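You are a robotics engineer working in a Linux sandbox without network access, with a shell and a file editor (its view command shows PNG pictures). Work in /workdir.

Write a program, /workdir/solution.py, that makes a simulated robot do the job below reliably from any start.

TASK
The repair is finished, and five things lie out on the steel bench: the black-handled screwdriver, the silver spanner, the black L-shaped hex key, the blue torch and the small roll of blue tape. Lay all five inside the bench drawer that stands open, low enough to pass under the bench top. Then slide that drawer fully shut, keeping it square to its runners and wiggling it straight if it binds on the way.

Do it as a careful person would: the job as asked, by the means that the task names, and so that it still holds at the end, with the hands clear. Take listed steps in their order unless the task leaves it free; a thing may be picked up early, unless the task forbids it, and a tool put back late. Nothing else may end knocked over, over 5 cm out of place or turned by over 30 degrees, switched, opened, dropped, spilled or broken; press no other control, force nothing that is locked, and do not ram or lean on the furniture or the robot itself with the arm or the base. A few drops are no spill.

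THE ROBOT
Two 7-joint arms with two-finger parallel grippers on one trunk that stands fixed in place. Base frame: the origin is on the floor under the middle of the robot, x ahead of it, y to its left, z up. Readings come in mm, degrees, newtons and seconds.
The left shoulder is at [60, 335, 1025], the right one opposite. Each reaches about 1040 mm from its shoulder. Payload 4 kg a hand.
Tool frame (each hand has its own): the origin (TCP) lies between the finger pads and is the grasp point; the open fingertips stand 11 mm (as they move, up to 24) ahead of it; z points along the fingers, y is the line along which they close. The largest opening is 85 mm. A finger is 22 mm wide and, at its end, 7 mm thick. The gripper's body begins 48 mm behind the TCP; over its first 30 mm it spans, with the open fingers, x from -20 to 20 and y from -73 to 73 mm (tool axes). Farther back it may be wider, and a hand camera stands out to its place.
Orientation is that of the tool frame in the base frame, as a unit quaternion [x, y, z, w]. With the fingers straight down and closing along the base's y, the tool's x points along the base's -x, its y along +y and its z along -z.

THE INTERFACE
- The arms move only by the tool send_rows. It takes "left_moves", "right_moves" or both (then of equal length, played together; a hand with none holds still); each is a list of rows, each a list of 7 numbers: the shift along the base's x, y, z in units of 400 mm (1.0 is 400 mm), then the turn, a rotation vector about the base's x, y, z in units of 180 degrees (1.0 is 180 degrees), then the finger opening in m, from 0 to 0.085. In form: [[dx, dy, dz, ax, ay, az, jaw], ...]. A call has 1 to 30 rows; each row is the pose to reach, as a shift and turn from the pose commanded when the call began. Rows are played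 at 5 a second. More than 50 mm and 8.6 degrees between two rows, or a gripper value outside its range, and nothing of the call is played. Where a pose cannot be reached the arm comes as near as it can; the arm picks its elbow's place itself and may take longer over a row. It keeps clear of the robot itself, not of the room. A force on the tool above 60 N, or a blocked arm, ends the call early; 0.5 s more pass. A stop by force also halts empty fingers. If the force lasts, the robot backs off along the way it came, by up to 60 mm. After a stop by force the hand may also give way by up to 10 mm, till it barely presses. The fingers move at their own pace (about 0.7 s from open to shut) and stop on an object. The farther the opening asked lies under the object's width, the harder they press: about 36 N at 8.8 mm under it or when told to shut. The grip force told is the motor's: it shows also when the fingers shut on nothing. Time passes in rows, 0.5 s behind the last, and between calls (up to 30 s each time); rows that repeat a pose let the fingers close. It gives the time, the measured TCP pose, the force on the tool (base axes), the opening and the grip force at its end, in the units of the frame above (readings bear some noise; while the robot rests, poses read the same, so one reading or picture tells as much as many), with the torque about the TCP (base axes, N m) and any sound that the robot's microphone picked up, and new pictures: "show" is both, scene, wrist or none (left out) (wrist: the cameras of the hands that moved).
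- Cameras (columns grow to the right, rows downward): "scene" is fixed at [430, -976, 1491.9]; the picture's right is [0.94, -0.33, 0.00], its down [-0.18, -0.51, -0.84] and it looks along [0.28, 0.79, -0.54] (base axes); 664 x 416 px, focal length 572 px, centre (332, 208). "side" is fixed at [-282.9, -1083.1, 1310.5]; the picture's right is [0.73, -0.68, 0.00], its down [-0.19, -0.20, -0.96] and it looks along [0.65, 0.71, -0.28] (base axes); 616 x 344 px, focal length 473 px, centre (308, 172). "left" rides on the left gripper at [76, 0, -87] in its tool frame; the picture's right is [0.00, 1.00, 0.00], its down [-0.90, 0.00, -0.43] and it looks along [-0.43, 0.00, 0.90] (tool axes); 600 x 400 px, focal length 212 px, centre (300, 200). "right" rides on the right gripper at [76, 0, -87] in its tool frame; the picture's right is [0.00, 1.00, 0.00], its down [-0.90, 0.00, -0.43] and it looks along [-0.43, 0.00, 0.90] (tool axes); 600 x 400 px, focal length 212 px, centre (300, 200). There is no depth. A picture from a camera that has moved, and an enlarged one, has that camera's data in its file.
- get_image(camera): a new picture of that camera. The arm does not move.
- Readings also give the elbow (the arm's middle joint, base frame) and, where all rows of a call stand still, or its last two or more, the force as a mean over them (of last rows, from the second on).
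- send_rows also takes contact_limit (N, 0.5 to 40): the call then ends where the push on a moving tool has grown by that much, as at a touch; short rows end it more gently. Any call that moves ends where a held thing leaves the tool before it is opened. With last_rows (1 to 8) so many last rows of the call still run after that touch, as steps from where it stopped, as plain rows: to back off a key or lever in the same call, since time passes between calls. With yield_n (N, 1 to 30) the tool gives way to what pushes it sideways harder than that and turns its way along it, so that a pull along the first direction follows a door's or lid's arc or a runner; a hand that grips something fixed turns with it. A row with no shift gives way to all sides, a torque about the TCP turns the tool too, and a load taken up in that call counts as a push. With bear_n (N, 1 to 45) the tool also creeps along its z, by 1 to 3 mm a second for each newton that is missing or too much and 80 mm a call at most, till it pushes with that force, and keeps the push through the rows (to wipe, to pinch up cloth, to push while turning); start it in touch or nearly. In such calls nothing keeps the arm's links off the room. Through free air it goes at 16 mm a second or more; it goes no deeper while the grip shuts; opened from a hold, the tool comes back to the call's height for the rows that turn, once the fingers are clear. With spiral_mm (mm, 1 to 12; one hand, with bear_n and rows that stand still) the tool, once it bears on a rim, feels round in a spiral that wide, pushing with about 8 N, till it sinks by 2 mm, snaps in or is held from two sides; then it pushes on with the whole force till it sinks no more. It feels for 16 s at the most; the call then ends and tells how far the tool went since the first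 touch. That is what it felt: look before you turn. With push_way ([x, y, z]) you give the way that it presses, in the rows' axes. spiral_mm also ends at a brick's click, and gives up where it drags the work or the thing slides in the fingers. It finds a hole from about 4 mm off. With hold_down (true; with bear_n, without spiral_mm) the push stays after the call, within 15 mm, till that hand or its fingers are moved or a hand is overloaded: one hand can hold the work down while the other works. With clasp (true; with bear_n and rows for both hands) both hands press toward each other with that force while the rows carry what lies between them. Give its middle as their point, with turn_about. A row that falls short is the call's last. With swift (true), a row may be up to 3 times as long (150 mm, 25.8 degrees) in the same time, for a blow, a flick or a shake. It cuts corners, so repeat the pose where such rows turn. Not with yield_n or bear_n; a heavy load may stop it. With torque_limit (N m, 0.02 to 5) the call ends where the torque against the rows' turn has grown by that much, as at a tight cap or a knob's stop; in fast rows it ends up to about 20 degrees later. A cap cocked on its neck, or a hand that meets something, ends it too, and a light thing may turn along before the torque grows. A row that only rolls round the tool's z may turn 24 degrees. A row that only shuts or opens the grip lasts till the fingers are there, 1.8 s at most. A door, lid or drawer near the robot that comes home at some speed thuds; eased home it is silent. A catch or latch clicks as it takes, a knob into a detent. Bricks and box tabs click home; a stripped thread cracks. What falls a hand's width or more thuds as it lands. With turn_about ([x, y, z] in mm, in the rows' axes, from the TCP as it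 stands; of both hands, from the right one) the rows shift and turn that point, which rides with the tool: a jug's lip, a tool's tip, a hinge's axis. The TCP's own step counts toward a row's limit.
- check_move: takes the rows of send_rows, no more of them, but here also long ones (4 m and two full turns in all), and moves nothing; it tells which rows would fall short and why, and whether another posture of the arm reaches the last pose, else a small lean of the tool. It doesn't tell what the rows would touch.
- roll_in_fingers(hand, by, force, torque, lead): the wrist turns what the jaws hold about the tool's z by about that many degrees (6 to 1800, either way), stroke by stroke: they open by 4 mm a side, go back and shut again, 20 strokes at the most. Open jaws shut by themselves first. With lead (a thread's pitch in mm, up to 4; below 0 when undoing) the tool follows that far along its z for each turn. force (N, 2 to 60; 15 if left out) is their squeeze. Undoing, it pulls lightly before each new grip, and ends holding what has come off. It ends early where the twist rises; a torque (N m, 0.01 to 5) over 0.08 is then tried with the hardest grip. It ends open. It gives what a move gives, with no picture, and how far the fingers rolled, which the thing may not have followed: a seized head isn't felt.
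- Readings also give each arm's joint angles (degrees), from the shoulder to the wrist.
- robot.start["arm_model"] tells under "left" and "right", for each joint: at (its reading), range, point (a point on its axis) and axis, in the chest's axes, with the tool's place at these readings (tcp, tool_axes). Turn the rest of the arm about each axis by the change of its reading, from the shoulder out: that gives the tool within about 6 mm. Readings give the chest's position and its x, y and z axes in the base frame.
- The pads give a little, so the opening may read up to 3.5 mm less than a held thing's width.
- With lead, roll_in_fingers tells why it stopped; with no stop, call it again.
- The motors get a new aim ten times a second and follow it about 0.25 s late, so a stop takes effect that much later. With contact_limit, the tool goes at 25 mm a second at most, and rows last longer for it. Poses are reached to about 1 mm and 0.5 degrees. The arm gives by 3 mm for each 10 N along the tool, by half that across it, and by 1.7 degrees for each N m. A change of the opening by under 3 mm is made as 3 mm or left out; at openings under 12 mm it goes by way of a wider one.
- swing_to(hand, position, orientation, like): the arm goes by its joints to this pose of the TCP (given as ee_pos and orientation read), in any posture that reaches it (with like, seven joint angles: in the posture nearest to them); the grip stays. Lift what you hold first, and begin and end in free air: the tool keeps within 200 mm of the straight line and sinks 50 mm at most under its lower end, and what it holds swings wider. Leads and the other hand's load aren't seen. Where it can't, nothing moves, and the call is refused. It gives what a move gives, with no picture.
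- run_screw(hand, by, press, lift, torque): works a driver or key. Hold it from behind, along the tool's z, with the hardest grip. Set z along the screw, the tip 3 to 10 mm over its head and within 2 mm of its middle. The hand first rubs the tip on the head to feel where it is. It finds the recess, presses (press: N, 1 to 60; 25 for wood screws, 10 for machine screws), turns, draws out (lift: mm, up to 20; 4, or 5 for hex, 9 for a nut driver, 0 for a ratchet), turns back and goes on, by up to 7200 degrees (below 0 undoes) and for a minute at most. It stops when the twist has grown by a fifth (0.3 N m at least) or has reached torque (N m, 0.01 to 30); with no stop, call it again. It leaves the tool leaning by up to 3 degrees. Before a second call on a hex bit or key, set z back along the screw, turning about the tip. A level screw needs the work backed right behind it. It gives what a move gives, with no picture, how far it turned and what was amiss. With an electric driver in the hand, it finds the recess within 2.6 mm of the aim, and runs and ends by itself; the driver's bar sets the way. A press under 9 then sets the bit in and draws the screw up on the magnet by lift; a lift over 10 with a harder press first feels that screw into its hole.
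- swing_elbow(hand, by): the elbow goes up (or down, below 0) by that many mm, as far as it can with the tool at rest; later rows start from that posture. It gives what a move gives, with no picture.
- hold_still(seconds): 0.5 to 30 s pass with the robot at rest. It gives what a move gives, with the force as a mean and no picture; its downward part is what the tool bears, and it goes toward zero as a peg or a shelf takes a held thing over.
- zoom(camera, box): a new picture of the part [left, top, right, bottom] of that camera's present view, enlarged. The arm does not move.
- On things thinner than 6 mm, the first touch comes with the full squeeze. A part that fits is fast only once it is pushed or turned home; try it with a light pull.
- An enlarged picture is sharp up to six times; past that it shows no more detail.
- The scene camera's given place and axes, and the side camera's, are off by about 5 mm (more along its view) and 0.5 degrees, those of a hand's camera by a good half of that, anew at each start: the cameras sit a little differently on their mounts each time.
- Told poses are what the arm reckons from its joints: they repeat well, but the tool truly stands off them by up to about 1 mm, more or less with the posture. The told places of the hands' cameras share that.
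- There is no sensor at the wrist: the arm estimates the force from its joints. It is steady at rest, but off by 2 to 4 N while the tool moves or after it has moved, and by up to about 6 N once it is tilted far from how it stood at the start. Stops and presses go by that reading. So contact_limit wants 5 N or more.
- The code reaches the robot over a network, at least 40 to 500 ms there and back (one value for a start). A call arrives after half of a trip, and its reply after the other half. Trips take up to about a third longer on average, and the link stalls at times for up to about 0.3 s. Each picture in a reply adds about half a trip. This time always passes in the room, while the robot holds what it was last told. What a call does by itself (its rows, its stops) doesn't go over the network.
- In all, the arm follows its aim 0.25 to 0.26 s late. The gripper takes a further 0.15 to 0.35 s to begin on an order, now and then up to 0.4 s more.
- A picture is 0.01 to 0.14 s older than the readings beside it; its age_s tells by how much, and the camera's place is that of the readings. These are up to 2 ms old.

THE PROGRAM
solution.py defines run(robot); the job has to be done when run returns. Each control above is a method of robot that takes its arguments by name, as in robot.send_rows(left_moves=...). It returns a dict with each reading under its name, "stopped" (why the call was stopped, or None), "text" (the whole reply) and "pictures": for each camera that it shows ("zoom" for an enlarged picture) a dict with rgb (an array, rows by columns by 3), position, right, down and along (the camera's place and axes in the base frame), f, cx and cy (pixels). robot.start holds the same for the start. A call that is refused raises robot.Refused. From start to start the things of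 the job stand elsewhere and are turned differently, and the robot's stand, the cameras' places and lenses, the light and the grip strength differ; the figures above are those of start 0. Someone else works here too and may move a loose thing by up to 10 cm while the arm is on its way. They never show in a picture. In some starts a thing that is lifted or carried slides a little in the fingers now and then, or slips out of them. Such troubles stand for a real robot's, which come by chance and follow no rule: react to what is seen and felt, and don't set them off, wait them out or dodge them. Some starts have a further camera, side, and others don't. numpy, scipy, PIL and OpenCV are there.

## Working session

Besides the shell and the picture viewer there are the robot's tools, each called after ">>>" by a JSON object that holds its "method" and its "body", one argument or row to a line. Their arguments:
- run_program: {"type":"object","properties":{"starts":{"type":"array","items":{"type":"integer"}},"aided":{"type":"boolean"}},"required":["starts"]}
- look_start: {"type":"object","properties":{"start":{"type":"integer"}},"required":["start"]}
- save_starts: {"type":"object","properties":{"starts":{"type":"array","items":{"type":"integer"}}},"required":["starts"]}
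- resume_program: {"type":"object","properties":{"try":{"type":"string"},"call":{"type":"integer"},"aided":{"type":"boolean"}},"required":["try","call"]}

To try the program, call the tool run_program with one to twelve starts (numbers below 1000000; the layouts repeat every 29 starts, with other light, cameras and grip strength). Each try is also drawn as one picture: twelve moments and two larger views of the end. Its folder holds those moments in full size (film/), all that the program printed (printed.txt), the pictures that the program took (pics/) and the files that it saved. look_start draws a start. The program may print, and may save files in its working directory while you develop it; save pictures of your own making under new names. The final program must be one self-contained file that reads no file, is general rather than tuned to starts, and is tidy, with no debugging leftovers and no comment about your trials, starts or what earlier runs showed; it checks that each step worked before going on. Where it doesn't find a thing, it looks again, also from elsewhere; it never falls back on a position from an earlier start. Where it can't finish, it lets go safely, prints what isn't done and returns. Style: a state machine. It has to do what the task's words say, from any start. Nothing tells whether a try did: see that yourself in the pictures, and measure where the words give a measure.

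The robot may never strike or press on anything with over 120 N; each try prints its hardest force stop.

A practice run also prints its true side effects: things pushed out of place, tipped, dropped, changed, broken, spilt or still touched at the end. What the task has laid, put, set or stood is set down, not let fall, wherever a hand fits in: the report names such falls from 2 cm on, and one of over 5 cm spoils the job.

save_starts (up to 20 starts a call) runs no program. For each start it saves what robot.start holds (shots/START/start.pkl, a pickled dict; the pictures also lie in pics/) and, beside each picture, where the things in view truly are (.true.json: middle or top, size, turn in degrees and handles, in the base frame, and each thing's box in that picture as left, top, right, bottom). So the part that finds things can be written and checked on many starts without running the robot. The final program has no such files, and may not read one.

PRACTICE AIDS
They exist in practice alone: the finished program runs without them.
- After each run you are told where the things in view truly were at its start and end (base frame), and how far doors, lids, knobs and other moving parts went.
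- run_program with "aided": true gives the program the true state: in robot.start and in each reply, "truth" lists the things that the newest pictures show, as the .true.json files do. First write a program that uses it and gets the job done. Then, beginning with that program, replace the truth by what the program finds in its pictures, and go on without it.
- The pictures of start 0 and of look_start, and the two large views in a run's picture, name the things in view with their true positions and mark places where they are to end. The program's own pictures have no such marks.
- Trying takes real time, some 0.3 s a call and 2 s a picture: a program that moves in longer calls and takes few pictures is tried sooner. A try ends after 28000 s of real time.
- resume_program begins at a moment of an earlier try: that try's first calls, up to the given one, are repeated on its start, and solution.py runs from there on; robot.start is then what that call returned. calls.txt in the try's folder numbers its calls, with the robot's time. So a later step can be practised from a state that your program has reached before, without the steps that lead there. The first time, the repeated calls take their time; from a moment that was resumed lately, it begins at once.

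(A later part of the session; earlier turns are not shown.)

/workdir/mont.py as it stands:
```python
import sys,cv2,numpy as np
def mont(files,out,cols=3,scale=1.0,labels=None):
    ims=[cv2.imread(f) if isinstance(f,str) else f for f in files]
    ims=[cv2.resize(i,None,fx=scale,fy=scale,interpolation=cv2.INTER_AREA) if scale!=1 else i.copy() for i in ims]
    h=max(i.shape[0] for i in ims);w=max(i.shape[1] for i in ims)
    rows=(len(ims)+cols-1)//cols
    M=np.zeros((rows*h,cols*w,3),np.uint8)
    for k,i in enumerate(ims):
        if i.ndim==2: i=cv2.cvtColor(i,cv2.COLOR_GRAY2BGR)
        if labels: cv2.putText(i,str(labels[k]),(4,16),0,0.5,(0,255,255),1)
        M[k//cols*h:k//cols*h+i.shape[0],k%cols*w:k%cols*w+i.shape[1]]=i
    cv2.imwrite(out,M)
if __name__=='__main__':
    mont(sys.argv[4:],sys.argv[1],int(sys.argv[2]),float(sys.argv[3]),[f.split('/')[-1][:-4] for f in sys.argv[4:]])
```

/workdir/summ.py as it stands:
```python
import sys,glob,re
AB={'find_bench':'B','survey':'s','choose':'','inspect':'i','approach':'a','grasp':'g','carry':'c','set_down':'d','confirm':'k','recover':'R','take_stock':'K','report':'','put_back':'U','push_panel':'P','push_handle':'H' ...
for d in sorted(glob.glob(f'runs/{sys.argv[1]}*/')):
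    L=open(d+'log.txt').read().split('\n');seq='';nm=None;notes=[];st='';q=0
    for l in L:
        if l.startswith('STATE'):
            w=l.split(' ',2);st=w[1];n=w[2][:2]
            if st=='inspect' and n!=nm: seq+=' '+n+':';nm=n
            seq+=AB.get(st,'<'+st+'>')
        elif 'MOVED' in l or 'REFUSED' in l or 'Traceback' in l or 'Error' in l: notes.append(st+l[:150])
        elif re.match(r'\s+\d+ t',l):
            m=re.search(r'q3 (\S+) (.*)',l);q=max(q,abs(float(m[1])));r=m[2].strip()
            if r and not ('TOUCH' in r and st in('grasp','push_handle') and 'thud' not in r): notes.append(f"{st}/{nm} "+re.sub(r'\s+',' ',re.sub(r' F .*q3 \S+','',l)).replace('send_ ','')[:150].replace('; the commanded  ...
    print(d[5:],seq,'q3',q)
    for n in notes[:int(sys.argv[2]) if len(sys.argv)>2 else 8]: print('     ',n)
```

>>> {"method": "run_program", "body": {
  "starts": [1023,1024,1025,1026,1027,1028,1029,1030,1031,1032,1033,1034]
}}

```text
start 1023: the program ran to its end; ended at 364 s after 159 calls; force stops 0; side effects: none; picture: runs/035_start1023/film.png
truly, at the start (base frame, mm): hex key middle [723.0, -301.0, 803.0], turned 3.0 degrees; inside of the right bench drawer top [520.0, 2.0, 639.0], turned -90.0 degrees; cross screwdriver middle [699.0, 89.0, 815.0], turned -7.0 degrees; spanner middle [595.0, -74.0, 804.0], turned 104.0 degrees; insulating tape middle [667.0, 206.0, 809.0], turned 33.0 degrees; torch middle [740.0, -62.0, 822.0], turned -112.0 degrees; right bench drawer middle [418.0, 2.0, 673.0], slid to 260.0 (shut 0.0, open 340.0)
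truly, at the end (base frame, mm): hex key middle [713.0, -139.0, 642.0], turned -90.0 degrees; cross screwdriver middle [649.0, -93.0, 654.0], turned -90.0 degrees; spanner middle [717.0, 26.0, 643.0], turned 95.0 degrees; insulating tape middle [692.0, 151.0, 648.0], turned -42.0 degrees; torch middle [629.0, 111.0, 661.0], turned -60.0 degrees; right bench drawer middle [678.0, 2.0, 673.0], slid to 0.0 (shut 0.0, open 340.0)
truly, parts that move: right bench drawer slides from 0 (shut) to 340 (open) mm: 260 at the start, -0 to 260 on the way, 0 at the end
All five things are in the drawer and it is shut.

start 1024: the program ran to its end; ended at 378 s after 152 calls; force stops 0; side effects: none; picture: runs/035_start1024/film.png
truly, at the start (base frame, mm): hex key middle [683.0, 350.0, 803.0], turned -10.0 degrees; inside of the right bench drawer top [543.0, 405.0, 639.0], turned -45.0 degrees; cross screwdriver middle [391.0, 748.0, 815.0], turned 116.0 degrees; spanner middle [616.0, 589.0, 804.0], turned 25.0 degrees; insulating tape middle [776.0, 611.0, 809.0], turned -30.0 degrees; torch middle [887.0, 389.0, 822.0], turned 115.0 degrees; right bench drawer middle [471.0, 333.0, 673.0], slid to 260.0 (shut 0.0, open 340.0)
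truly, at the end (base frame, mm): hex key middle [776.0, 442.0, 642.0], turned -45.0 degrees; cross screwdriver middle [698.0, 428.0, 654.0], turned -45.0 degrees; spanner middle [656.0, 542.0, 643.0], turned -44.0 degrees; insulating tape middle [551.0, 630.0, 648.0], turned 45.0 degrees; torch middle [558.0, 563.0, 661.0], turned -28.0 degrees; right bench drawer middle [655.0, 517.0, 673.0], slid to -0.0 (shut 0.0, open 340.0); sponge middle [254.0, 1103.0, 816.0]
truly, parts that move: right bench drawer slides from 0 (shut) to 340 (open) mm: 260 at the start, -0 to 260 on the way, -0 at the end
All five things are in the drawer and it is shut.

start 1025: the program ran to its end; ended at 387 s after 184 calls; force stops 0; side effects: none; picture: runs/035_start1025/film.png
truly, at the start (base frame, mm): hex key middle [737.0, -129.0, 803.0], turned 93.0 degrees; inside of the right bench drawer top [520.0, 52.0, 639.0], turned -90.0 degrees; cross screwdriver middle [785.0, 334.0, 815.0], turned -25.0 degrees; spanner middle [560.0, -44.0, 804.0], turned 119.0 degrees; insulating tape middle [764.0, 16.0, 809.0], turned 110.0 degrees; torch middle [858.0, -111.0, 822.0], turned -3.0 degrees; right bench drawer middle [418.0, 52.0, 673.0], slid to 260.0 (shut 0.0, open 340.0)
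truly, at the end (base frame, mm): hex key middle [710.0, -87.0, 642.0], turned -91.0 degrees; cross screwdriver middle [639.0, 23.0, 654.0], turned -91.0 degrees; spanner middle [694.0, 72.0, 643.0], turned 91.0 degrees; insulating tape middle [709.0, 210.0, 648.0], turned 125.0 degrees; torch middle [652.0, 168.0, 665.0], turned -46.0 degrees; right bench drawer middle [678.0, 52.0, 673.0], slid to 0.0 (shut 0.0, open 340.0)
truly, parts that move: right bench drawer slides from 0 (shut) to 340 (open) mm: 260 at the start, 0 to 260 on the way, 0 at the end; tare button slides from 0 (shut) to 2 (open) mm: -0 at the start, -0 to -0 on the way, -0 at the end
All five things are in the drawer and it is shut.

start 1026: the program ran to its end; ended at 364 s after 165 calls; force stops 0; side effects: none; picture: runs/035_start1026/film.png
truly, at the start (base frame, mm): hex key middle [672.0, -205.0, 803.0], turned -37.0 degrees; inside of the right bench drawer top [570.0, 52.0, 639.0], turned -90.0 degrees; cross screwdriver middle [822.0, 402.0, 815.0], turned 117.0 degrees; spanner middle [614.0, 22.0, 804.0], turned 82.0 degrees; insulating tape middle [769.0, 38.0, 809.0], turned 4.0 degrees; torch middle [743.0, -66.0, 822.0], turned -171.0 degrees; right bench drawer middle [468.0, 52.0, 673.0], slid to 260.0 (shut 0.0, open 340.0)
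truly, at the end (base frame, mm): hex key middle [735.0, 190.0, 642.0], turned 89.0 degrees; cross screwdriver middle [695.0, 146.0, 654.0], turned 92.0 degrees; spanner middle [745.0, -51.0, 643.0], turned 91.0 degrees; insulating tape middle [755.0, 94.0, 648.0], turned 4.0 degrees; torch middle [694.0, -52.0, 661.0], turned -91.0 degrees; right bench drawer middle [728.0, 52.0, 673.0], slid to 0.0 (shut 0.0, open 340.0)
truly, parts that move: right bench drawer slides from 0 (shut) to 340 (open) mm: 260 at the start, -0 to 260 on the way, 0 at the end; tare button slides from 0 (shut) to 2 (open) mm: -0 at the start, -0 to -0 on the way, -0 at the end
All five things are in the drawer and it is shut.

start 1027: the program ran to its end; ended at 365 s after 154 calls; force stops 0; side effects: none; picture: runs/035_start1027/film.png
truly, at the start (base frame, mm): hex key middle [515.0, -881.0, 803.0], turned -173.0 degrees; inside of the right bench drawer top [546.0, -472.0, 639.0], turned -135.0 degrees; cross screwdriver middle [865.0, -342.0, 815.0], turned 30.0 degrees; spanner middle [663.0, -428.0, 804.0], turned 4.0 degrees; insulating tape middle [844.0, -518.0, 809.0], turned 171.0 degrees; torch middle [829.0, -670.0, 822.0], turned 144.0 degrees; right bench drawer middle [474.0, -400.0, 673.0], slid to 260.0 (shut 0.0, open 340.0)
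truly, at the end (base frame, mm): hex key middle [584.0, -706.0, 642.0], turned -135.0 degrees; cross screwdriver middle [570.0, -629.0, 654.0], turned -135.0 degrees; spanner middle [681.0, -582.0, 643.0], turned 45.0 degrees; insulating tape middle [788.0, -492.0, 648.0], turned -174.0 degrees; torch middle [716.0, -480.0, 661.0], turned -135.0 degrees; right bench drawer middle [658.0, -584.0, 673.0], slid to 0.0 (shut 0.0, open 340.0)
truly, parts that move: right bench drawer slides from 0 (shut) to 340 (open) mm: 260 at the start, -0 to 260 on the way, 0 at the end
All five things are in the drawer and it is shut.

start 1028: the program ran to its end; ended at 453 s after 177 calls; force stops 0; side effects: none; picture: runs/035_start1028/film.png
truly, at the start (base frame, mm): hex key middle [570.0, -299.0, 803.0], turned -62.0 degrees; inside of the right bench drawer top [470.0, -48.0, 639.0], turned -90.0 degrees; cross screwdriver middle [703.0, 255.0, 815.0], turned 34.0 degrees; spanner middle [624.0, 18.0, 804.0], turned 136.0 degrees; insulating tape middle [515.0, 208.0, 809.0], turned -180.0 degrees; torch middle [748.0, -236.0, 822.0], turned 173.0 degrees; right bench drawer middle [368.0, -48.0, 673.0], slid to 260.0 (shut 0.0, open 340.0)
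truly, at the end (base frame, mm): hex key middle [663.0, -188.0, 642.0], turned -90.0 degrees; cross screwdriver middle [596.0, -146.0, 654.0], turned -90.0 degrees; spanner middle [648.0, -29.0, 643.0], turned 91.0 degrees; insulating tape middle [644.0, 101.0, 648.0], turned 105.0 degrees; torch middle [593.0, 57.0, 661.0], turned -76.0 degrees; right bench drawer middle [628.0, -48.0, 673.0], slid to 0.0 (shut 0.0, open 340.0)
truly, parts that move: right bench drawer slides from 0 (shut) to 340 (open) mm: 260 at the start, -0 to 260 on the way, 0 at the end
All five things are in the drawer and it is shut.

start 1029: the program ran to its end; ended at 642 s after 246 calls; force stops 0; side effects: none; picture: runs/035_start1029/film.png
truly, at the start (base frame, mm): hex key middle [733.0, -324.0, 803.0], turned -126.0 degrees; inside of the right bench drawer top [670.0, -48.0, 639.0], turned -90.0 degrees; cross screwdriver middle [761.0, 366.0, 815.0], turned -91.0 degrees; spanner middle [752.0, -124.0, 804.0], turned 94.0 degrees; insulating tape middle [755.0, 214.0, 809.0], turned -99.0 degrees; torch middle [985.0, -101.0, 822.0], turned 178.0 degrees; right bench drawer middle [568.0, -48.0, 673.0], slid to 260.0 (shut 0.0, open 340.0)
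truly, at the end (base frame, mm): hex key middle [946.0, -194.0, 642.0], turned -119.0 degrees; cross screwdriver middle [797.0, 46.0, 654.0], turned 88.0 degrees; spanner middle [888.0, -21.0, 643.0], turned 98.0 degrees; insulating tape middle [862.0, 109.0, 648.0], turned 23.0 degrees; torch middle [795.0, -149.0, 661.0], turned -90.0 degrees; right bench drawer middle [828.0, -48.0, 673.0], slid to 0.0 (shut 0.0, open 340.0)
truly, parts that move: right bench drawer slides from 0 (shut) to 340 (open) mm: 260 at the start, 0 to 260 on the way, 0 at the end; tare button slides from 0 (shut) to 2 (open) mm: -0 at the start, -0 to -0 on the way, -0 at the end; left bench drawer slides from 0 (shut) to 340 (open) mm: 0 at the start, 0 to 0 on the way, 0 at the end
Not done: the hex key is not seen in the drawer.

start 1030: the program ran to its end; ended at 535 s after 246 calls; force stops 0; side effects: none; picture: runs/035_start1030/film.png
truly, at the start (base frame, mm): hex key middle [765.0, -266.0, 803.0], turned -127.0 degrees; inside of the right bench drawer top [570.0, -48.0, 639.0], turned -90.0 degrees; cross screwdriver middle [835.0, 92.0, 815.0], turned 98.0 degrees; spanner middle [662.0, -68.0, 804.0], turned -85.0 degrees; insulating tape middle [946.0, 146.0, 809.0], turned 173.0 degrees; torch middle [940.0, -169.0, 822.0], turned 47.0 degrees; right bench drawer middle [468.0, -48.0, 673.0], slid to 260.0 (shut 0.0, open 340.0)
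truly, at the end (base frame, mm): hex key middle [758.0, -186.0, 642.0], turned -90.0 degrees; cross screwdriver middle [696.0, -132.0, 654.0], turned 90.0 degrees; spanner middle [745.0, -30.0, 643.0], turned -89.0 degrees; insulating tape middle [737.0, 105.0, 648.0], turned 99.0 degrees; torch middle [682.0, 55.0, 661.0], turned 105.0 degrees; right bench drawer middle [728.0, -48.0, 673.0], slid to -0.0 (shut 0.0, open 340.0)
truly, parts that move: right bench drawer slides from 0 (shut) to 340 (open) mm: 260 at the start, -0 to 260 on the way, -0 at the end
The screwdriver slipped out of the fingers.
All five things are in the drawer and it is shut.

start 1031: the program ran to its end; ended at 440 s after 191 calls; force stops 0; side effects: none; picture: runs/035_start1031/film.png
truly, at the start (base frame, mm): hex key middle [577.0, -227.0, 803.0], turned 20.0 degrees; inside of the right bench drawer top [520.0, 52.0, 639.0], turned -90.0 degrees; cross screwdriver middle [609.0, 335.0, 815.0], turned -34.0 degrees; spanner middle [566.0, -89.0, 804.0], turned 140.0 degrees; insulating tape middle [878.0, 135.0, 809.0], turned -98.0 degrees; torch middle [795.0, 101.0, 822.0], turned -95.0 degrees; right bench drawer middle [418.0, 52.0, 673.0], slid to 260.0 (shut 0.0, open 340.0)
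truly, at the end (base frame, mm): hex key middle [708.0, -86.0, 642.0], turned -91.0 degrees; cross screwdriver middle [641.0, -40.0, 654.0], turned -94.0 degrees; spanner middle [696.0, 73.0, 643.0], turned 90.0 degrees; insulating tape middle [697.0, 208.0, 648.0], turned -28.0 degrees; torch middle [633.0, 169.0, 661.0], turned -92.0 degrees; right bench drawer middle [678.0, 52.0, 673.0], slid to 0.0 (shut 0.0, open 340.0)
truly, parts that move: right bench drawer slides from 0 (shut) to 340 (open) mm: 260 at the start, -0 to 260 on the way, 0 at the end; tare button slides from 0 (shut) to 2 (open) mm: -0 at the start, -0 to -0 on the way, -0 at the end
All five things are in the drawer and it is shut.

start 1032: the program ran to its end; ended at 556 s after 232 calls; force stops 0; side effects: none; picture: runs/035_start1032/film.png
truly, at the start (base frame, mm): hex key middle [753.0, -133.0, 803.0], turned -57.0 degrees; inside of the right bench drawer top [670.0, 52.0, 639.0], turned -90.0 degrees; cross screwdriver middle [885.0, 419.0, 815.0], turned 8.0 degrees; spanner middle [707.0, 21.0, 804.0], turned 50.0 degrees; insulating tape middle [974.0, 234.0, 809.0], turned -139.0 degrees; torch middle [960.0, -95.0, 822.0], turned 53.0 degrees; right bench drawer middle [568.0, 52.0, 673.0], slid to 260.0 (shut 0.0, open 340.0)
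truly, at the end (base frame, mm): hex key middle [816.0, -98.0, 642.0], turned 89.0 degrees; cross screwdriver middle [820.0, 152.0, 654.0], turned 80.0 degrees; spanner middle [847.0, -51.0, 643.0], turned 93.0 degrees; insulating tape middle [868.0, 158.0, 648.0], turned -32.0 degrees; torch middle [790.0, -56.0, 661.0], turned 89.0 degrees; right bench drawer middle [828.0, 52.0, 673.0], slid to 0.0 (shut 0.0, open 340.0)
truly, parts that move: right bench drawer slides from 0 (shut) to 340 (open) mm: 260 at the start, 0 to 260 on the way, 0 at the end
All five things are in the drawer and it is shut.

start 1033: the program ran to its end; ended at 452 s after 204 calls; force stops 0; side effects: none; picture: runs/035_start1033/film.png
truly, at the start (base frame, mm): hex key middle [788.0, -210.0, 803.0], turned -170.0 degrees; inside of the right bench drawer top [620.0, 2.0, 639.0], turned -90.0 degrees; cross screwdriver middle [677.0, 232.0, 815.0], turned 83.0 degrees; spanner middle [708.0, -54.0, 804.0], turned 80.0 degrees; insulating tape middle [970.0, 88.0, 809.0], turned 162.0 degrees; torch middle [949.0, -213.0, 822.0], turned 154.0 degrees; right bench drawer middle [518.0, 2.0, 673.0], slid to 260.0 (shut 0.0, open 340.0)
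truly, at the end (base frame, mm): hex key middle [811.0, 137.0, 642.0], turned -90.0 degrees; cross screwdriver middle [748.0, 93.0, 654.0], turned 91.0 degrees; spanner middle [792.0, -98.0, 643.0], turned 90.0 degrees; insulating tape middle [805.0, 37.0, 648.0], turned 26.0 degrees; torch middle [745.0, -103.0, 661.0], turned -91.0 degrees; right bench drawer middle [778.0, 2.0, 673.0], slid to 0.0 (shut 0.0, open 340.0)
truly, parts that move: right bench drawer slides from 0 (shut) to 340 (open) mm: 260 at the start, 0 to 260 on the way, 0 at the end; left bench drawer slides from 0 (shut) to 340 (open) mm: 0 at the start, 0 to 0 on the way, 0 at the end
All five things are in the drawer and it is shut.

start 1034: the program ran to its end; ended at 450 s after 215 calls; force stops 0; side effects: none; picture: runs/035_start1034/film.png
truly, at the start (base frame, mm): hex key middle [696.0, -17.0, 803.0], turned -94.0 degrees; inside of the right bench drawer top [520.0, 102.0, 639.0], turned -90.0 degrees; cross screwdriver middle [644.0, 521.0, 815.0], turned -60.0 degrees; spanner middle [595.0, 129.0, 804.0], turned -72.0 degrees; insulating tape middle [856.0, 362.0, 809.0], turned 76.0 degrees; torch middle [721.0, -143.0, 822.0], turned 148.0 degrees; right bench drawer middle [418.0, 102.0, 673.0], slid to 260.0 (shut 0.0, open 340.0)
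truly, at the end (base frame, mm): hex key middle [707.0, 154.0, 642.0], turned -91.0 degrees; cross screwdriver middle [643.0, 184.0, 654.0], turned -92.0 degrees; spanner middle [693.0, -4.0, 643.0], turned -89.0 degrees; insulating tape middle [699.0, 274.0, 648.0], turned -75.0 degrees; torch middle [642.0, -9.0, 661.0], turned -91.0 degrees; right bench drawer middle [678.0, 102.0, 673.0], slid to 0.0 (shut 0.0, open 340.0)
truly, parts that move: right bench drawer slides from 0 (shut) to 340 (open) mm: 260 at the start, -0 to 262.3 on the way, 0 at the end
The screwdriver slipped out of the fingers.
The screwdriver slipped out of the fingers.
The tape slipped out of the fingers.
All five things are in the drawer and it is shut.
```

```bash
cd /workdir && python3 summ.py 035 5 | cut -c1-190; grep -h "SEEN\|STATE \(confirm\|take_stock\|survey\)" runs/035_start1029/log.txt | cut -c1-220 | tail -26
```

```text
035_start1023/ Bs sc:iagcdk sp:iagcdk he:iagcdk ta:iagcdk to:iagcdkKPPHF q3 44.3
      set_down/sp  48 t108 l 17 8.0 [-76.3 24.1 720.4] w 0.0 row 8 (left hand): the held thing left the tool 
      set_down/sp  50 t112 l 5 8.0 [-76.9 24.4 668.5] w 0.0 row 5 (left hand): TOUCH 
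      set_down/sp  51 t114 l 4 8.0 [-76.6 24.1 668.2] w 0.0 row 4 (left hand): TOUCH 
      push_handle/to  151 t345 r 20 10.0 [-12. 0. 696.8] w 9.5 thud
035_start1024/ Bs sc:iagcdk sp:iagcdk he:iagcdk ta:iagcdk to:iagcdkKPPHF q3 66.5
      set_down/to  117 t285 l 5 8.0 [-134.2 97.9 677.1] w 28.5 row 5 (left hand): TOUCH 
      set_down/to  118 t287 l 3 8.0 [-133.9 97.8 677.1] w 28.5 row 2 (left hand): TOUCH 
035_start1025/ Bs sc:iagcdk sp:iagcdk he:iagcdiagcdk ta:iagcdk to:iagcdiagcdkKPPHF q3 38.2
      set_down/to  150 t306 r 5 8.0 [-132.6 127.5 670.3] w 29.5 row 5 (right hand): TOUCH 
035_start1026/ Bs sc:iagcdk sp:iagcdk he:iagcdk ta:iaiiagcdk to:iagcdkKPPHF q3 104.5
035_start1027/ Bs sc:iagcdk sp:iagcdk he:iagcdk ta:iagcdk to:iagcdkKPPHF q3 69.7
      push_handle/to  145 t340 r 20 10.0 [-11.2 -0.1 696.4] w 9.6 thud
035_start1028/ Bs sc:iagcdk sp:iagcdk he:iagcdk ta:iagcdk to:iagcdkKPPHHF q3 62.8
035_start1029/ Bs sc:iagcdk sp:iagcdk he:iagcdk ta:iagcdk to:iagcdiagcdkKsKsKPPHF q3 59.8
      set_down/sp  59 t164 r 19 8.0 [-74.5 24.5 765.7] w 0.0 row 19 (right hand): the held thing left the tool thud
      set_down/he  83 t216 r 17 8.0 [ -74.3 -146.5 689.6] w 0.0 row 14 (right hand): the held thing left the tool 
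      set_down/to  132 t337 r 2 8.0 [ 43.8 -221.2 840. ] w 44.4 row 2 (right hand): TOUCH 
035_start1030/ Bs sc:iagcRsiagcdiagcdk sp:iagcdk he:iagcdk ta:iagcdiagcdk to:iagcdiagcdkKPPHHHF q3 68.3
      carry/sc  23 t56 l 2 [278.3 91.6 849.3] w 22.4 row 2 (left hand): the held thing left the tool 
035_start1031/ Bs sc:iagcdk sp:iagcdk he:iagcdk ta:iNiagcdk to:iagcdkKPPHHHF q3 73.0
035_start1032/ Bs sc:iagcdddk sp:iagcdk he:iaiiNiagcdk ta:iagcdiagcdk to:iagcdiagcdkKPPHF q3 56.8
      set_down/sc  28 t76 l 17 8.0 [-125.6 39. 685.4] w 30.4 row 17 (left hand): TOUCH 
      set_down/sc  29 t77 l 3 8.0 [-125.8 39.3 685.4] w 30.4 row 3 (left hand): TOUCH 
      set_down/sc  34 t96 l 17 8.0 [-125.4 -39.4 686.1] w 29.9 row 17 (left hand): TOUCH 
      set_down/sc  35 t98 l 3 8.0 [-125.5 -39.2 686.1] w 29.9 row 3 (left hand): TOUCH 
      set_down/sc  40 t116 l 17 8.0 [-108.9 40. 685.9] w 29.9 row 17 (left hand): TOUCH 
035_start1033/ Bs sc:iagcdk sp:iagcdk he:iagcdiagcdk ta:iagcdiagcdk to:iagcdiagcdkKPPHF q3 65.1
035_start1034/ Bs sc:iagcRsiagcRsiagcdk sp:iagcdk he:iagcdk ta:iagcdiagcdRs to:iagcdkKPPHF q3 127.7
      carry/sc  27 t64 l 11 [106.4 366. 859.4] w 7.9 row 7 (left hand): the held thing left the tool 
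      carry/sc  42 t86 l 4 [ 98.3 402.6 860. ] w 0.0 row 4 (left hand): the held thing left the tool 
      carry/ta  146 t285 l 11 [-60.4 144. 835.5] w 41.8 row 11 (left hand): the held thing left the tool thud
      set_down/ta  148 t292 l 17 8.0 [-60.3 143.8 682. ] w 0.0 row 16 (left hand): TOUCH 
      set_down/ta  149 t293 l 3 8.0 [-60.3 143.7 682. ] w 0.0 row 2 (left hand): TOUCH 
  SEEN to 0.89 [326. -54.]  | ta 0.75 [ 98. 256.]  | sp 0.60 [ 89. -85.]  | he 0.93 [  69. -282.]  | sc 0.92 [105. 417.] 
STATE confirm screwdriver
  SEEN to 0.89 [326. -54.]  | ta 0.75 [ 98. 256.]  | sp 0.60 [ 89. -85.]  | he 0.93 [  69. -282.]  | sc* 0.96 [-126.   90.] 
  SEEN to 0.89 [326. -54.]  | ta 0.75 [ 98. 256.]  | he 0.93 [  69. -282.]  | sp 0.67 [ 88. -82.]  | sc* 0.96 [-126.   90.] 
STATE confirm spanner
  SEEN to 0.89 [326. -54.]  | ta 0.75 [ 98. 256.]  | he 0.93 [  69. -282.]  | sc* 0.92 [-125.   88.]  | sp* 0.56 [-34.  23.] 
  SEEN to 0.89 [326. -54.]  | ta 0.75 [ 98. 256.]  | he 0.95 [  68. -279.]  | sc* 0.92 [-125.   88.]  | sp* 0.56 [-34.  23.] 
STATE confirm hex key
  SEEN to 0.89 [326. -54.]  | ta 0.75 [ 98. 256.]  | sc* 0.91 [-126.   88.]  | sp* 0.49 [-34.  23.]  | he* 0.00 [ -60. -138.] 
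  SEEN to 0.89 [326. -54.]  | ta 0.91 [ 98. 261.]  | sc* 0.91 [-126.   88.]  | sp* 0.49 [-34.  23.]  | he* 0.00 [ -60. -138.] 
STATE confirm tape
  SEEN to 0.89 [326. -54.]  | sc* 0.96 [-126.   90.]  | sp* 0.70 [-37.  25.]  | he* 0.00 [ -60. -138.]  | ta* 0.80 [-61. 154.] 
  SEEN to 0.93 [324. -54.]  | sc* 0.96 [-126.   90.]  | sp* 0.70 [-37.  25.]  | he* 0.00 [ -60. -138.]  | ta* 0.80 [-61. 154.] 
  SEEN to 0.83 [  95. -167.]  | sc* 0.96 [-126.   90.]  | sp* 0.70 [-37.  25.]  | he* 0.00 [ -60. -138.]  | ta* 0.80 [-61. 154.] 
STATE confirm torch
  SEEN sc* 0.92 [-126.   88.]  | sp* 0.56 [-35.  22.]  | he* 0.00 [ -60. -138.]  | ta* 0.88 [-61. 153.]  | to* 0.81 [-129. -113.] 
STATE take_stock torch
  SEEN to* 0.90 [-126. -102.]  | ta* 0.81 [-59. 156.]  | sc* 0.94 [-123.   92.]  | sp* 0.55 [-34.  28.] 
STATE survey torch
  SEEN to* 0.90 [-126. -102.]  | ta* 0.81 [-59. 156.]  | sc* 0.94 [-123.   92.]  | sp* 0.55 [-34.  28.] 
STATE take_stock torch
  SEEN to* 0.91 [-130. -104.]  | ta* 0.79 [-61. 154.]  | sc* 0.96 [-126.   90.]  | sp* 0.70 [-36.  25.] 
STATE survey torch
  SEEN to* 0.91 [-130. -104.]  | ta* 0.79 [-61. 154.]  | sc* 0.96 [-126.   90.]  | sp* 0.70 [-36.  25.] 
STATE take_stock torch
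  SEEN to* 0.91 [-131. -104.]  | ta* 0.80 [-62. 154.]  | sc* 0.96 [-126.   90.]  | sp* 0.72 [-37.  25.] 
```

```bash
cd /workdir && grep -h -A1 "SEEN\|GRIP" runs/035_start1025/log.txt | grep "SEEN\|GRIP" | cut -c1-220 | tail -14; ls runs/035_start1025/*.pkl | tr '\n' ' '; ls runs/035_start1029/*.pkl | xargs -n1 basename | tr '\n' ' '; cat e16.py
```

```text
  SEEN to 0.80 [ 349. -162.]  | ta 0.75 [251. -32.]  | he 0.89 [ 224. -181.]  | sc* 0.91 [-126.  -90.]  | sp* 0.64 [-75.  21.] 
  GRIP right hold -32.0 turn 0.0 pitch 0 roll 0 open 30.0 firm False gap 24 pos [ 241.  -212.4  824.3] place [ 210. -210.  803.] 93
  SEEN to 0.81 [ 350. -164.]  | ta 0.75 [251. -32.]  | he 0.93 [ 212. -212.]  | sc* 0.91 [-126.  -90.]  | sp* 0.64 [-75.  21.] 
  GRIP right hold 8.0 turn 0.0 pitch 0 roll 0 open 30.0 firm True gap 16 pos [ 226.7 -202.9  824.3] place [ -60. -138.  642.] -90
  SEEN to 0.81 [ 350. -164.]  | ta 0.75 [251. -32.]  | sc* 0.92 [-134.  -24.]  | sp* 0.73 [-79.  22.]  | he* 0.92 [ -62. -140.] 
  SEEN to 0.65 [ 345. -171.]  | ta 0.91 [253. -39.]  | sc* 0.92 [-134.  -24.]  | sp* 0.73 [-79.  22.]  | he* 0.92 [ -62. -140.] 
  GRIP right hold 0.0 turn 30.0 pitch 20 roll 0 open 85.0 firm True gap 36 pos [249.2 -40.8 823.3] place [-63. 156. 656.] 15
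  SEEN to 0.65 [ 345. -171.]  | sc* 0.95 [-130.  -28.]  | sp* 0.71 [-74.  16.]  | he* 0.96 [ -57. -144.]  | ta* 0.88 [-59. 157.] 
  SEEN to 0.82 [ 353. -164.]  | sc* 0.95 [-130.  -28.]  | sp* 0.71 [-74.  16.]  | he* 0.96 [ -57. -144.]  | ta* 0.88 [-59. 157.] 
  GRIP right hold -18.0 turn 0.0 pitch 20 roll 0 open 54.0 firm True gap 99 pos [ 331.2 -163.5  827.8] place [ 210. -190.  819.] -2
  SEEN to 0.83 [ 203. -192.]  | sc* 0.95 [-130.  -28.]  | sp* 0.71 [-74.  16.]  | he* 0.96 [ -57. -144.]  | ta* 0.88 [-59. 157.] 
  GRIP right hold -18.0 turn 0.0 pitch 0 roll 0 open 54.0 firm True gap 99 pos [ 185.1 -191.4  825.8] place [-120.  114.  658.] -45
  SEEN sc* 0.92 [-133.  -23.]  | sp* 0.36 [-78.  20.]  | he* 0.91 [ -61. -140.]  | ta* 0.74 [-64. 161.]  | to* 0.86 [-124.  123.] 
  SEEN to* 0.92 [-117.  115.]  | ta* 0.88 [-59. 158.]  | sc* 0.96 [-129.  -29.]  | he* 0.96 [ -56. -143.]  | sp* 0.35 [-73.  14.] 
runs/035_start1025/p005_find_bench.pkl runs/035_start1025/p008_find_bench.pkl runs/035_start1025/p010_survey.pkl runs/035_start1025/p012_survey.pkl runs/035_start1025/p014_inspect.pkl runs/035_start1025/p017_approach.pkl runs/035_start1025/p034_confirm.pkl runs/035_start1025/p036_inspect.pkl runs/035_start1025/p039_approach.pkl runs/035_start1025/p056_confirm.pkl runs/035_start1025/p061_inspect.pkl runs/035_start1025/p064_approach.pkl runs/035_start1025/p077_inspect.pkl runs/035_start1025/p080_approach.pkl runs/035_start1025/p097_confirm.pkl runs/035_start1025/p099_inspect.pkl runs/035_start1025/p102_approach.pkl runs/035_start1025/p118_confirm.pkl runs/035_start1025/p120_inspect.pkl runs/035_start1025/p123_approach.pkl runs/035_start1025/p136_inspect.pkl runs/035_start1025/p139_approach.pkl runs/035_start1025/p155_confirm.pkl runs/035_start1025/p158_take_stock.pkl p005_find_bench.pkl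 p008_find_bench.pkl p014_survey.pkl p019_survey.pkl p021_inspect.pkl p024_approach.pkl p042_confirm.pkl p047_inspect.pkl p050_approach.pkl p067_confirm.pkl p069_inspect.pkl p072_approach.pkl p090_confirm.pkl p095_inspect.pkl p098_approach.pkl p116_confirm.pkl p122_inspect.pkl p125_approach.pkl p138_inspect.pkl p141_approach.pkl p157_confirm.pkl p159_take_stock.pkl p162_take_stock.pkl p167_survey.pkl p169_survey.pkl p171_survey.pkl p176_survey.pkl p178_survey.pkl p180_survey.pkl p185_survey.pkl p187_survey.pkl p189_take_stock.pkl p193_take_stock.pkl p195_survey.pkl p197_survey.pkl p199_survey.pkl p204_survey.pkl p206_survey.pkl p208_survey.pkl p213_survey.pkl p215_survey.pkl p217_take_stock.pkl p220_take_stock.pkl import glob,pickle,sys
from mont import mont
ims=[];lab=[]
for a in sys.argv[1:]:
    f=glob.glob('runs/'+a+'*.pkl')[0]
    d=pickle.load(open(f,'rb'))
    ims.append(d['pic']['rgb'][...,::-1].copy());lab.append(a)
mont(ims,'v/a.png',2,1.0,lab)
```

```bash
cd /workdir && awk '/STATE push_panel/{f=1} f' runs/035_start1031/log.txt | sed 's/send_//; s/  */ /g' | cut -c1-170; awk '/STATE push_handle/{f=1} f' runs/035_start1028/log.txt | sed 's/send_//; s/  */ /g' | cut -c1-170 | head -20;  awk '/STATE push_handle/{f=1} f' runs/035_start1030/log.txt | sed 's/send_//; s/  */ /g' | cut -c1-170 | head -30
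```

```text
STATE push_panel torch
 144 t322 l 13 [-168.1 -8.4 943.5] w 55.3 F [0.2, 0.6, 1.3] q3 -2.3 
 145 t325 l 12 [-218.5 -0.6 905.8] w 55.3 F [1.8, 1.6, 1.3] q3 -20.4 
 146 t327 l 6 [-219. 0.3 799.1] w 55.3 F [-0.8, 1.6, 1.8] q3 -14.7 
 147 t329 l 11 10.0 [-218.2 0. 747.9] w 55.3 F [0.3, 1.7, 0.9] q3 -10.2 
 148 t331 l 5 10.0 [-218.4 0. 740.4] w 55.3 F [-0.1, 1.2, 1.3] q3 -10.2 
 149 t333 l 3 [-219. 0.4 740.8] w 24.0 F [-2.3, 2.5, 0.9] q3 -10.2 
 150 t337 l 17 18.0 [-151.8 0.5 740.6] w 24.0 F [-3.6, 1.7, 2.0] q3 -13.3 
 151 t341 l 16 18.0 [-86.3 1. 740.7] w 24.0 F [-4.4, 2.6, 5.8] q3 -15.1 
 152 t343 l 3 [-86. 1. 740.7] w 44.9 F [-0.8, 0.2, 0.7] q3 -15.0 
 153 t345 l 6 [-85.1 0. 804.9] w 44.9 F [1.1, -0.1, -1.8] q3 -18.5 
 154 t346 l 3 [-85.2 -0.5 904.9] w 44.9 F [1.2, 1.8, 0.7] q3 -22.6 
STATE push_panel torch
STATE push_handle torch
 155 t349 l 13 [-131.3 -2.6 905.3] w 31.6 F [0.0, 2.0, 1.6] q3 10.2 
 156 t352 l 12 [-172.7 -0.3 905.4] w 31.6 F [1.9, 1.0, 1.2] q3 65.1 
 157 t354 swing l 0 [-172.7 -0.4 905.2] w 31.6 F [0.8, 2.2, 3.1] q3 60.5 
 158 t355 l 8 [-172.9 0.3 848.5] w 31.6 F [1.9, 1.9, 2.5] q3 55.9 
 159 t356 l 5 [-173. 0.6 848.3] w 31.6 F [1.8, 0.7, 2.1] q3 55.8 
 160 t357 l 3 [-173. 0.6 848.4] w 27.5 F [1.5, 0.9, 1.9] q3 55.8 
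 161 t359 l 6 [-210.1 0.5 902.1] w 27.5 F [1.6, 2.6, 1.0] q3 73.0 
STATE push_handle torch
 162 t362 l 13 [-190.8 -0.2 903. ] w 31.6 F [0.8, 1.5, 2.1] q3 54.6 
 163 t365 l 12 [-172.4 -0.2 905.2] w 31.6 F [1.2, 1.6, 1.6] q3 30.6 
 164 t368 l 8 [-173.6 0.4 749. ] w 31.6 F [2.4, 0.8, 2.2] q3 5.1 
 165 t371 l 11 10.0 [-142.6 -0.2 706.6] w 31.6 F [-0.3, 1.7, 2.0] q3 3.3 
 166 t373 l 6 10.0 [-138.5 0.1 699.2] w 31.6 F [1.5, 0.8, 3.3] q3 3.1 
 167 t375 l 3 [-137.3 -0.4 700.1] w 9.5 F [2.8, 0.4, 5.1] q3 3.1 
 168 t379 l 17 18.0 [-76.2 0.3 696.1] w 10.0 F [-1.9, 2.8, 4.2] q3 7.6 
 169 t381 l 3 [-75.8 0.3 696.1] w 28.4 F [1.4, 2.1, 2.0] q3 7.6 
 170 t383 l 6 [-126.3 0.3 733.9] w 28.4 F [1.5, 0.8, 2.0] q3 4.8 
 171 t384 l 5 [-126.2 -0.1 905.2] w 28.4 F [1.8, 3.5, 0.0] q3 10.1 
STATE push_handle torch
 172 t387 l 8 [-125.7 0.1 905.2] w 28.4 F [0.2, 1.3, -0.1] q3 -30.3 
 173 t390 l 13 [-22.5 391.2 977.6] w 28.4 F [0.3, 1.4, 1.0] q3 -5.4 
 174 t394 l 12 [-262.4 696.3 1045. ] w 28.4 F [1.4, 1.0, 0.9] q3 20.1 
 175 t397 r 15 [ 32.4 -450.8 974.5] w 32.0 F [0.1, -1.6, -0.7] q3 -4.5 
 176 t402 r 15 [-124.9 -0.4 905.2] w 32.0 F [2.0, 0.2, 1.6] q3 10.2 
 177 t404 r 8 [-123.9 -0.2 732.1] w 32.0 F [0.5, 0.7, 0.1] q3 11.4 
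 178 t407 r 11 10.0 [-82. 0.1 701.9] w 32.0 F [2.2, 0.3, -1.8] q3 13.7 
 179 t409 r 5 10.0 [-76.3 0.3 697.5] w 32.0 F [2.9, -0.1, -0.4] q3 13.8 
 180 t410 r 3 [-75.9 0.3 698. ] w 9.5 F [4.2, -0.7, 2.2] q3 13.9 
 181 t412 r 2 18.0 [-75.3 0.5 697.7] w 10.0 F [-0.8, -1.3, 4.5] q3 13.9 
 182 t415 r 13 18.0 [-23.5 0.8 697.9] w 10.0 F [-4.0, -0.9, 6.1] q3 16.5 
 183 t419 r 20 10.0 [-12.6 0.8 697.6] w 10.0 F [-11.2, -2.3, 9.0] q3 16.7 
 184 t421 r 20 10.0 [-12.9 0.8 697.6] w 9.5 F [-0.2, -0.6, 1.8] q3 16.4 row 3 (right hand): TOUCH 
 185 t423 r 14 16.0 [-12.6 0.8 697.6] w 9.5 F [-0.3, -0.2, 0.8] q3 16.2 row 11 (right hand): TOUCH 
 186 t425 r 3 [-12.6 1. 696.3] w 28.4 F [-0.6, -0.5, 0.7] q3 16.2 
 187 t427 r 6 [-65.5 -0. 733.9] w 28.4 F [-1.1, -0.3, 1.7] q3 13.9 
 188 t429 r 5 [-65.6 -0. 905.4] w 28.4 F [1.3, 1.3, 1.4] q3 14.5 
STATE finish torch
 189 t431 r 8 [-65.4 0.3 905.6] w 28.4 F [-0.4, 0.0, 0.6] q3 -30.2 
 190 t436 r 16 [ 46. -488.8 976.8] w 28.4 F [-1.7, 0.9, -0.7] q3 -9.4 
 191 t440 r 15 [-250.4 -807. 1045.5] w 28.4 F [0.6, -0.9, 0.4] q3 14.1 
STATE report torch
STATE push_handle torch
 152 t387 r 5 [-172.9 0. 905.4] w 31.6 F [0.3, -1.2, -0.6] q3 -2.7 
 153 t390 r 8 [-173.5 0.4 748.5] w 31.6 F [0.2, -1.8, -1.4] q3 1.6 
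 154 t393 r 11 10.0 [-143.1 -0.2 706.1] w 31.6 F [0.9, 0.4, -0.4] q3 1.4 
 155 t395 r 5 10.0 [-139.8 -0.1 700.3] w 31.6 F [0.1, 0.1, 0.0] q3 1.1 
 156 t397 r 3 [-138. 0.7 700.7] w 9.7 F [3.1, 0.5, 1.8] q3 1.6 
 157 t401 r 17 18.0 [-75.9 0.1 696.9] w 9.7 F [-4.0, -0.7, 2.0] q3 5.3 
 158 t404 r 3 [-75.8 0.1 696.9] w 28.4 F [-0.3, -1.3, -0.7] q3 5.3 
 159 t406 r 6 [-126.6 -0.8 734.4] w 28.4 F [1.1, -1.3, -2.0] q3 2.0 
 160 t407 r 5 [-125.8 -1.3 905. ] w 28.4 F [0.0, -1.7, 0.2] q3 2.7 
STATE push_handle torch
 161 t410 r 8 [-125.5 -1. 905.5] w 32.3 F [-0.2, -1.1, 0.1] q3 -36.6 
 162 t413 r 8 [-124.6 0.4 905.1] w 32.3 F [-0.3, -2.0, -0.4] q3 -10.2 
 163 t416 r 8 [-124.5 -0.8 731.2] w 32.3 F [0.3, -0.5, -0.4] q3 -7.3 
 164 t419 r 11 10.0 [-82.1 0.2 702. ] w 32.3 F [-0.4, -1.3, -0.8] q3 -3.4 
 165 t421 r 6 10.0 [-76. -0. 698.] w 32.3 F [-0.2, -0.9, -0.7] q3 -3.0 
 166 t423 r 3 [-75.9 0.4 697.6] w 9.7 F [-1.4, 0.9, 0.8] q3 -3.0 
 167 t424 r 2 18.0 [-73.4 0.4 697.1] w 9.7 F [-3.2, 1.0, 2.6] q3 -2.8 
 168 t428 r 13 18.0 [-23.8 0.4 697.2] w 9.7 F [-5.2, 1.9, 2.8] q3 0.9 
 169 t432 r 14 10.0 [-14.4 0.3 696.9] w 9.7 F [-6.6, 1.5, 4.1] q3 1.4 
STATE push_handle torch
 208 t436 r 13 [-131.1 1.6 904.7] w 32.0 F [1.1, 0.2, -0.3] q3 24.3 
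 209 t439 r 12 [-173.3 -0.2 905.1] w 32.0 F [0.4, -0.2, 0.3] q3 68.3 
 210 t441 swing r 0 [-173.1 0.2 905.1] w 32.0 F [-0.8, -1.0, 1.4] q3 56.4 
 211 t443 r 8 [-172.6 -0.1 829.9] w 32.0 F [0.5, -0.7, 1.8] q3 50.6 
 212 t444 r 5 [-172.6 -0.2 829.7] w 32.0 F [0.5, -0.8, 1.8] q3 50.5 
 213 t445 r 3 [-172.6 -0.1 829.8] w 28.2 F [0.5, -0.8, 1.8] q3 50.5 
 214 t447 r 6 [-210.8 -0.4 883.2] w 28.2 F [-0.1, 0.2, 0.2] q3 62.8 
 215 t448 r 1 [-210.9 -0.5 904.5] w 28.2 F [0.5, 0.3, 1.0] q3 67.0 
STATE push_handle torch
 216 t452 r 13 [ -73.3 -361.7 974.5] w 28.2 F [-0.1, -0.2, 0.2] q3 36.5 
 217 t455 r 13 [-307.2 -703.6 1045.1] w 28.2 F [0.1, -1.5, -0.7] q3 43.9 
 218 t458 swing r 0 [-306.7 -703.2 1045.1] w 28.2 F [-0.2, -1.2, -1.2] q3 2.3 
 219 t462 l 15 [-19. 446.7 974.4] w 32.0 F [-1.1, 2.1, -0.5] q3 10.4 
 220 t465 l 15 [-173.6 -0.3 905.2] w 32.0 F [-0.7, 1.2, -0.7] q3 51.5 
 221 t467 swing l 0 [-173.2 -0. 905.4] w 32.0 F [-1.0, 0.8, -0.3] q3 39.0 
 222 t468 l 8 [-172.7 -0.5 847.8] w 32.0 F [-1.1, 1.7, 0.5] q3 42.2 
 223 t469 l 5 [-172.7 -0.6 848.1] w 32.0 F [-1.1, 1.8, 0.3] q3 42.2 
 224 t470 l 3 [-172.7 -0.6 848.1] w 28.2 F [-1.2, 1.7, 0.4] q3 42.2 
 225 t472 l 6 [-210.6 0.4 901.2] w 28.2 F [-1.6, 1.7, -0.1] q3 49.9 
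STATE push_handle torch
 226 t476 l 15 [-31.8 447.4 975.6] w 28.2 F [-0.9, 0.9, -0.6] q3 24.6 
 227 t480 l 14 [-299.8 800.4 1045.4] w 28.2 F [-0.7, 0.8, -0.3] q3 32.7 
 228 t482 swing l 0 [-300.3 801.2 1044.2] w 28.2 F [-1.1, 1.3, -1.3] q3 1.6 
 229 t485 r 13 [ -59.8 -361.6 972.6] w 32.0 F [-0.6, -2.0, -0.9] q3 -10.1 
 230 t489 r 12 [-172.8 -0.5 905. ] w 32.0 F [-0.2, -1.5, 0.4] q3 52.7 
 231 t493 r 8 [-172.6 -0.3 748. ] w 32.0 F [-0.9, -0.9, 1.1] q3 36.1 
 232 t496 r 11 10.0 [-143. 0.8 706.5] w 31.7 F [-0.4, -1.2, 1.1] q3 30.7 
 233 t497 r 6 10.0 [-138.5 -0.2 699.9] w 31.7 F [-1.0, -1.0, 1.2] q3 30.2 
 234 t499 r 3 [-137.1 -0.3 700.6] w 9.6 F [1.9, -0.7, 3.1] q3 30.3 
```

```bash
cd /workdir && for r in 028 029 030 031 035; do python3 summ.py $r 0 | sed 's/\/ .*K/ K/' | awk '{printf "%s:%s ", substr($1,10), $2}'; echo; done
```

```text
1:KPPHF 10:KPPHF 16:KPPHHF 21:KPPHHHHHHF 22:KPPHF 23:KPPHF 25:KPPHF 26:KPPHF 
15:KPPHHF 17:KPPHF 19:KPPHF 20:KPPHF 21:KPPHF 24:KPPHF 27:KPPHF 28:KPPHF 
1001:KF 1002:KPPHHF 1003:KPPHF 1004:KPPHF 1005:KPPHF 1006:KPPHHF 1007:KPPHF 1008:KPPHF 1009:KPPHF 1010:KF 1011:KPPHF 1012:KF 
1001:KPPHF 1010:KPPHF 1013:KPPHHF 1014:KPPHF 1015:KPPHF 1016:KPPHF 1017:KPPHF 1018:KPPHHF 1019:KPPHF 1020:KPPHF 1021:KPPHF 1022:KPPHF 
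1023:KPPHF 1024:KPPHF 1025:KPPHF 1026:KPPHF 1027:KPPHF 1028:KPPHHF 1029:KPPHF 1030:KPPHHHF 1031:KPPHHHF 1032:KPPHF 1033:KPPHF 1034:KPPHF 
```

```bash
cd /workdir && for d in 028_start21 028_start16 029_start15 030_start1002 030_start1006 031_start1013 031_start1018; do echo "== $d"; awk '/STATE push_handle/{f=1} f' runs/$d/log.txt | grep -B4 "STATE push_handle" | grep -v "^--" | sed 's/send_//; s/  */ /g; s/F \[.*\] q3/q3/' | cut -c1-100 | head -7; done
```

```text
== 028_start21
STATE push_handle hex key
 238 t558 r 5 22.0 [ 2.4 -3.4 696.2] w 10.1 q3 67.7 
 239 t561 r 3 [ 2.1 -3.2 695.8] w 28.4 q3 67.5 
 240 t562 r 6 [-51. 14.8 735.8] w 28.4 q3 68.8 
 241 t565 r 5 [-50.4 14.9 905.3] w 28.4 q3 66.2 
STATE push_handle hex key
 254 t598 l 2 22.0 [ 2.5 0.1 697.6] w 10.1 q3 13.7 
== 028_start16
STATE push_handle torch
 156 t339 l 8 [-172.2 0.6 848.6] w 31.5 q3 55.7 
 157 t340 l 5 [-172.3 0.2 848.7] w 31.5 q3 55.6 
 158 t341 l 3 [-172.3 0.2 848.7] w 27.5 q3 55.6 
 159 t343 l 6 [-209.9 0.8 901.9] w 27.5 q3 72.2 
STATE push_handle torch
== 029_start15
STATE push_handle torch
 214 t468 r 17 18.0 [-76. -0. 697.] w 9.6 q3 42.5 
 215 t470 r 3 [-76. -0. 697.] w 28.5 q3 42.5 
 216 t472 r 6 [-126.5 0.1 733.9] w 28.5 q3 43.5 
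 217 t476 r 5 [-126.5 0. 904.8] w 28.5 q3 27.5 
STATE push_handle torch
== 030_start1002
STATE push_handle torch
 167 t406 l 8 [-174.2 0.1 848.4] w 31.7 q3 56.6 
 168 t407 l 5 [-174.1 -0. 848.6] w 31.7 q3 56.5 
 169 t408 l 3 [-174.1 -0. 848.6] w 27.7 q3 56.5 
 170 t410 l 6 [-212.2 0.3 901.9] w 27.7 q3 74.0 
STATE push_handle torch
== 030_start1006
STATE push_handle torch
 174 t386 r 17 18.0 [-76. -0.2 697. ] w 9.7 q3 4.0 
 175 t388 r 3 [-76. -0.2 697. ] w 28.4 q3 4.0 
 176 t390 r 6 [-126.1 -0.4 734.7] w 28.4 q3 0.5 
 177 t392 r 5 [-126. -1. 905.6] w 28.4 q3 0.6 
STATE push_handle torch
== 031_start1013
STATE push_handle torch
 138 t290 r 17 18.0 [-76. 0.6 696.6] w 9.5 q3 36.6 
 139 t292 r 3 [-73.1 -0.3 696.3] w 28.6 q3 36.4 
 140 t294 r 6 [-126.8 -0.2 733.7] w 28.6 q3 38.2 
 141 t295 r 5 [-126.3 -0.5 905. ] w 28.6 q3 73.1 
STATE push_handle torch
== 031_start1018
STATE push_handle torch
 158 t397 r 17 18.0 [-75.9 0. 696.5] w 10.0 q3 0.4 
 159 t399 r 3 [-75.9 0. 696.4] w 28.4 q3 0.3 
 160 t401 r 6 [-126.1 0.3 734.2] w 28.4 q3 -4.5 
 161 t403 r 5 [-126.2 -0.8 905.4] w 28.4 q3 -5.7 
STATE push_handle torch
```

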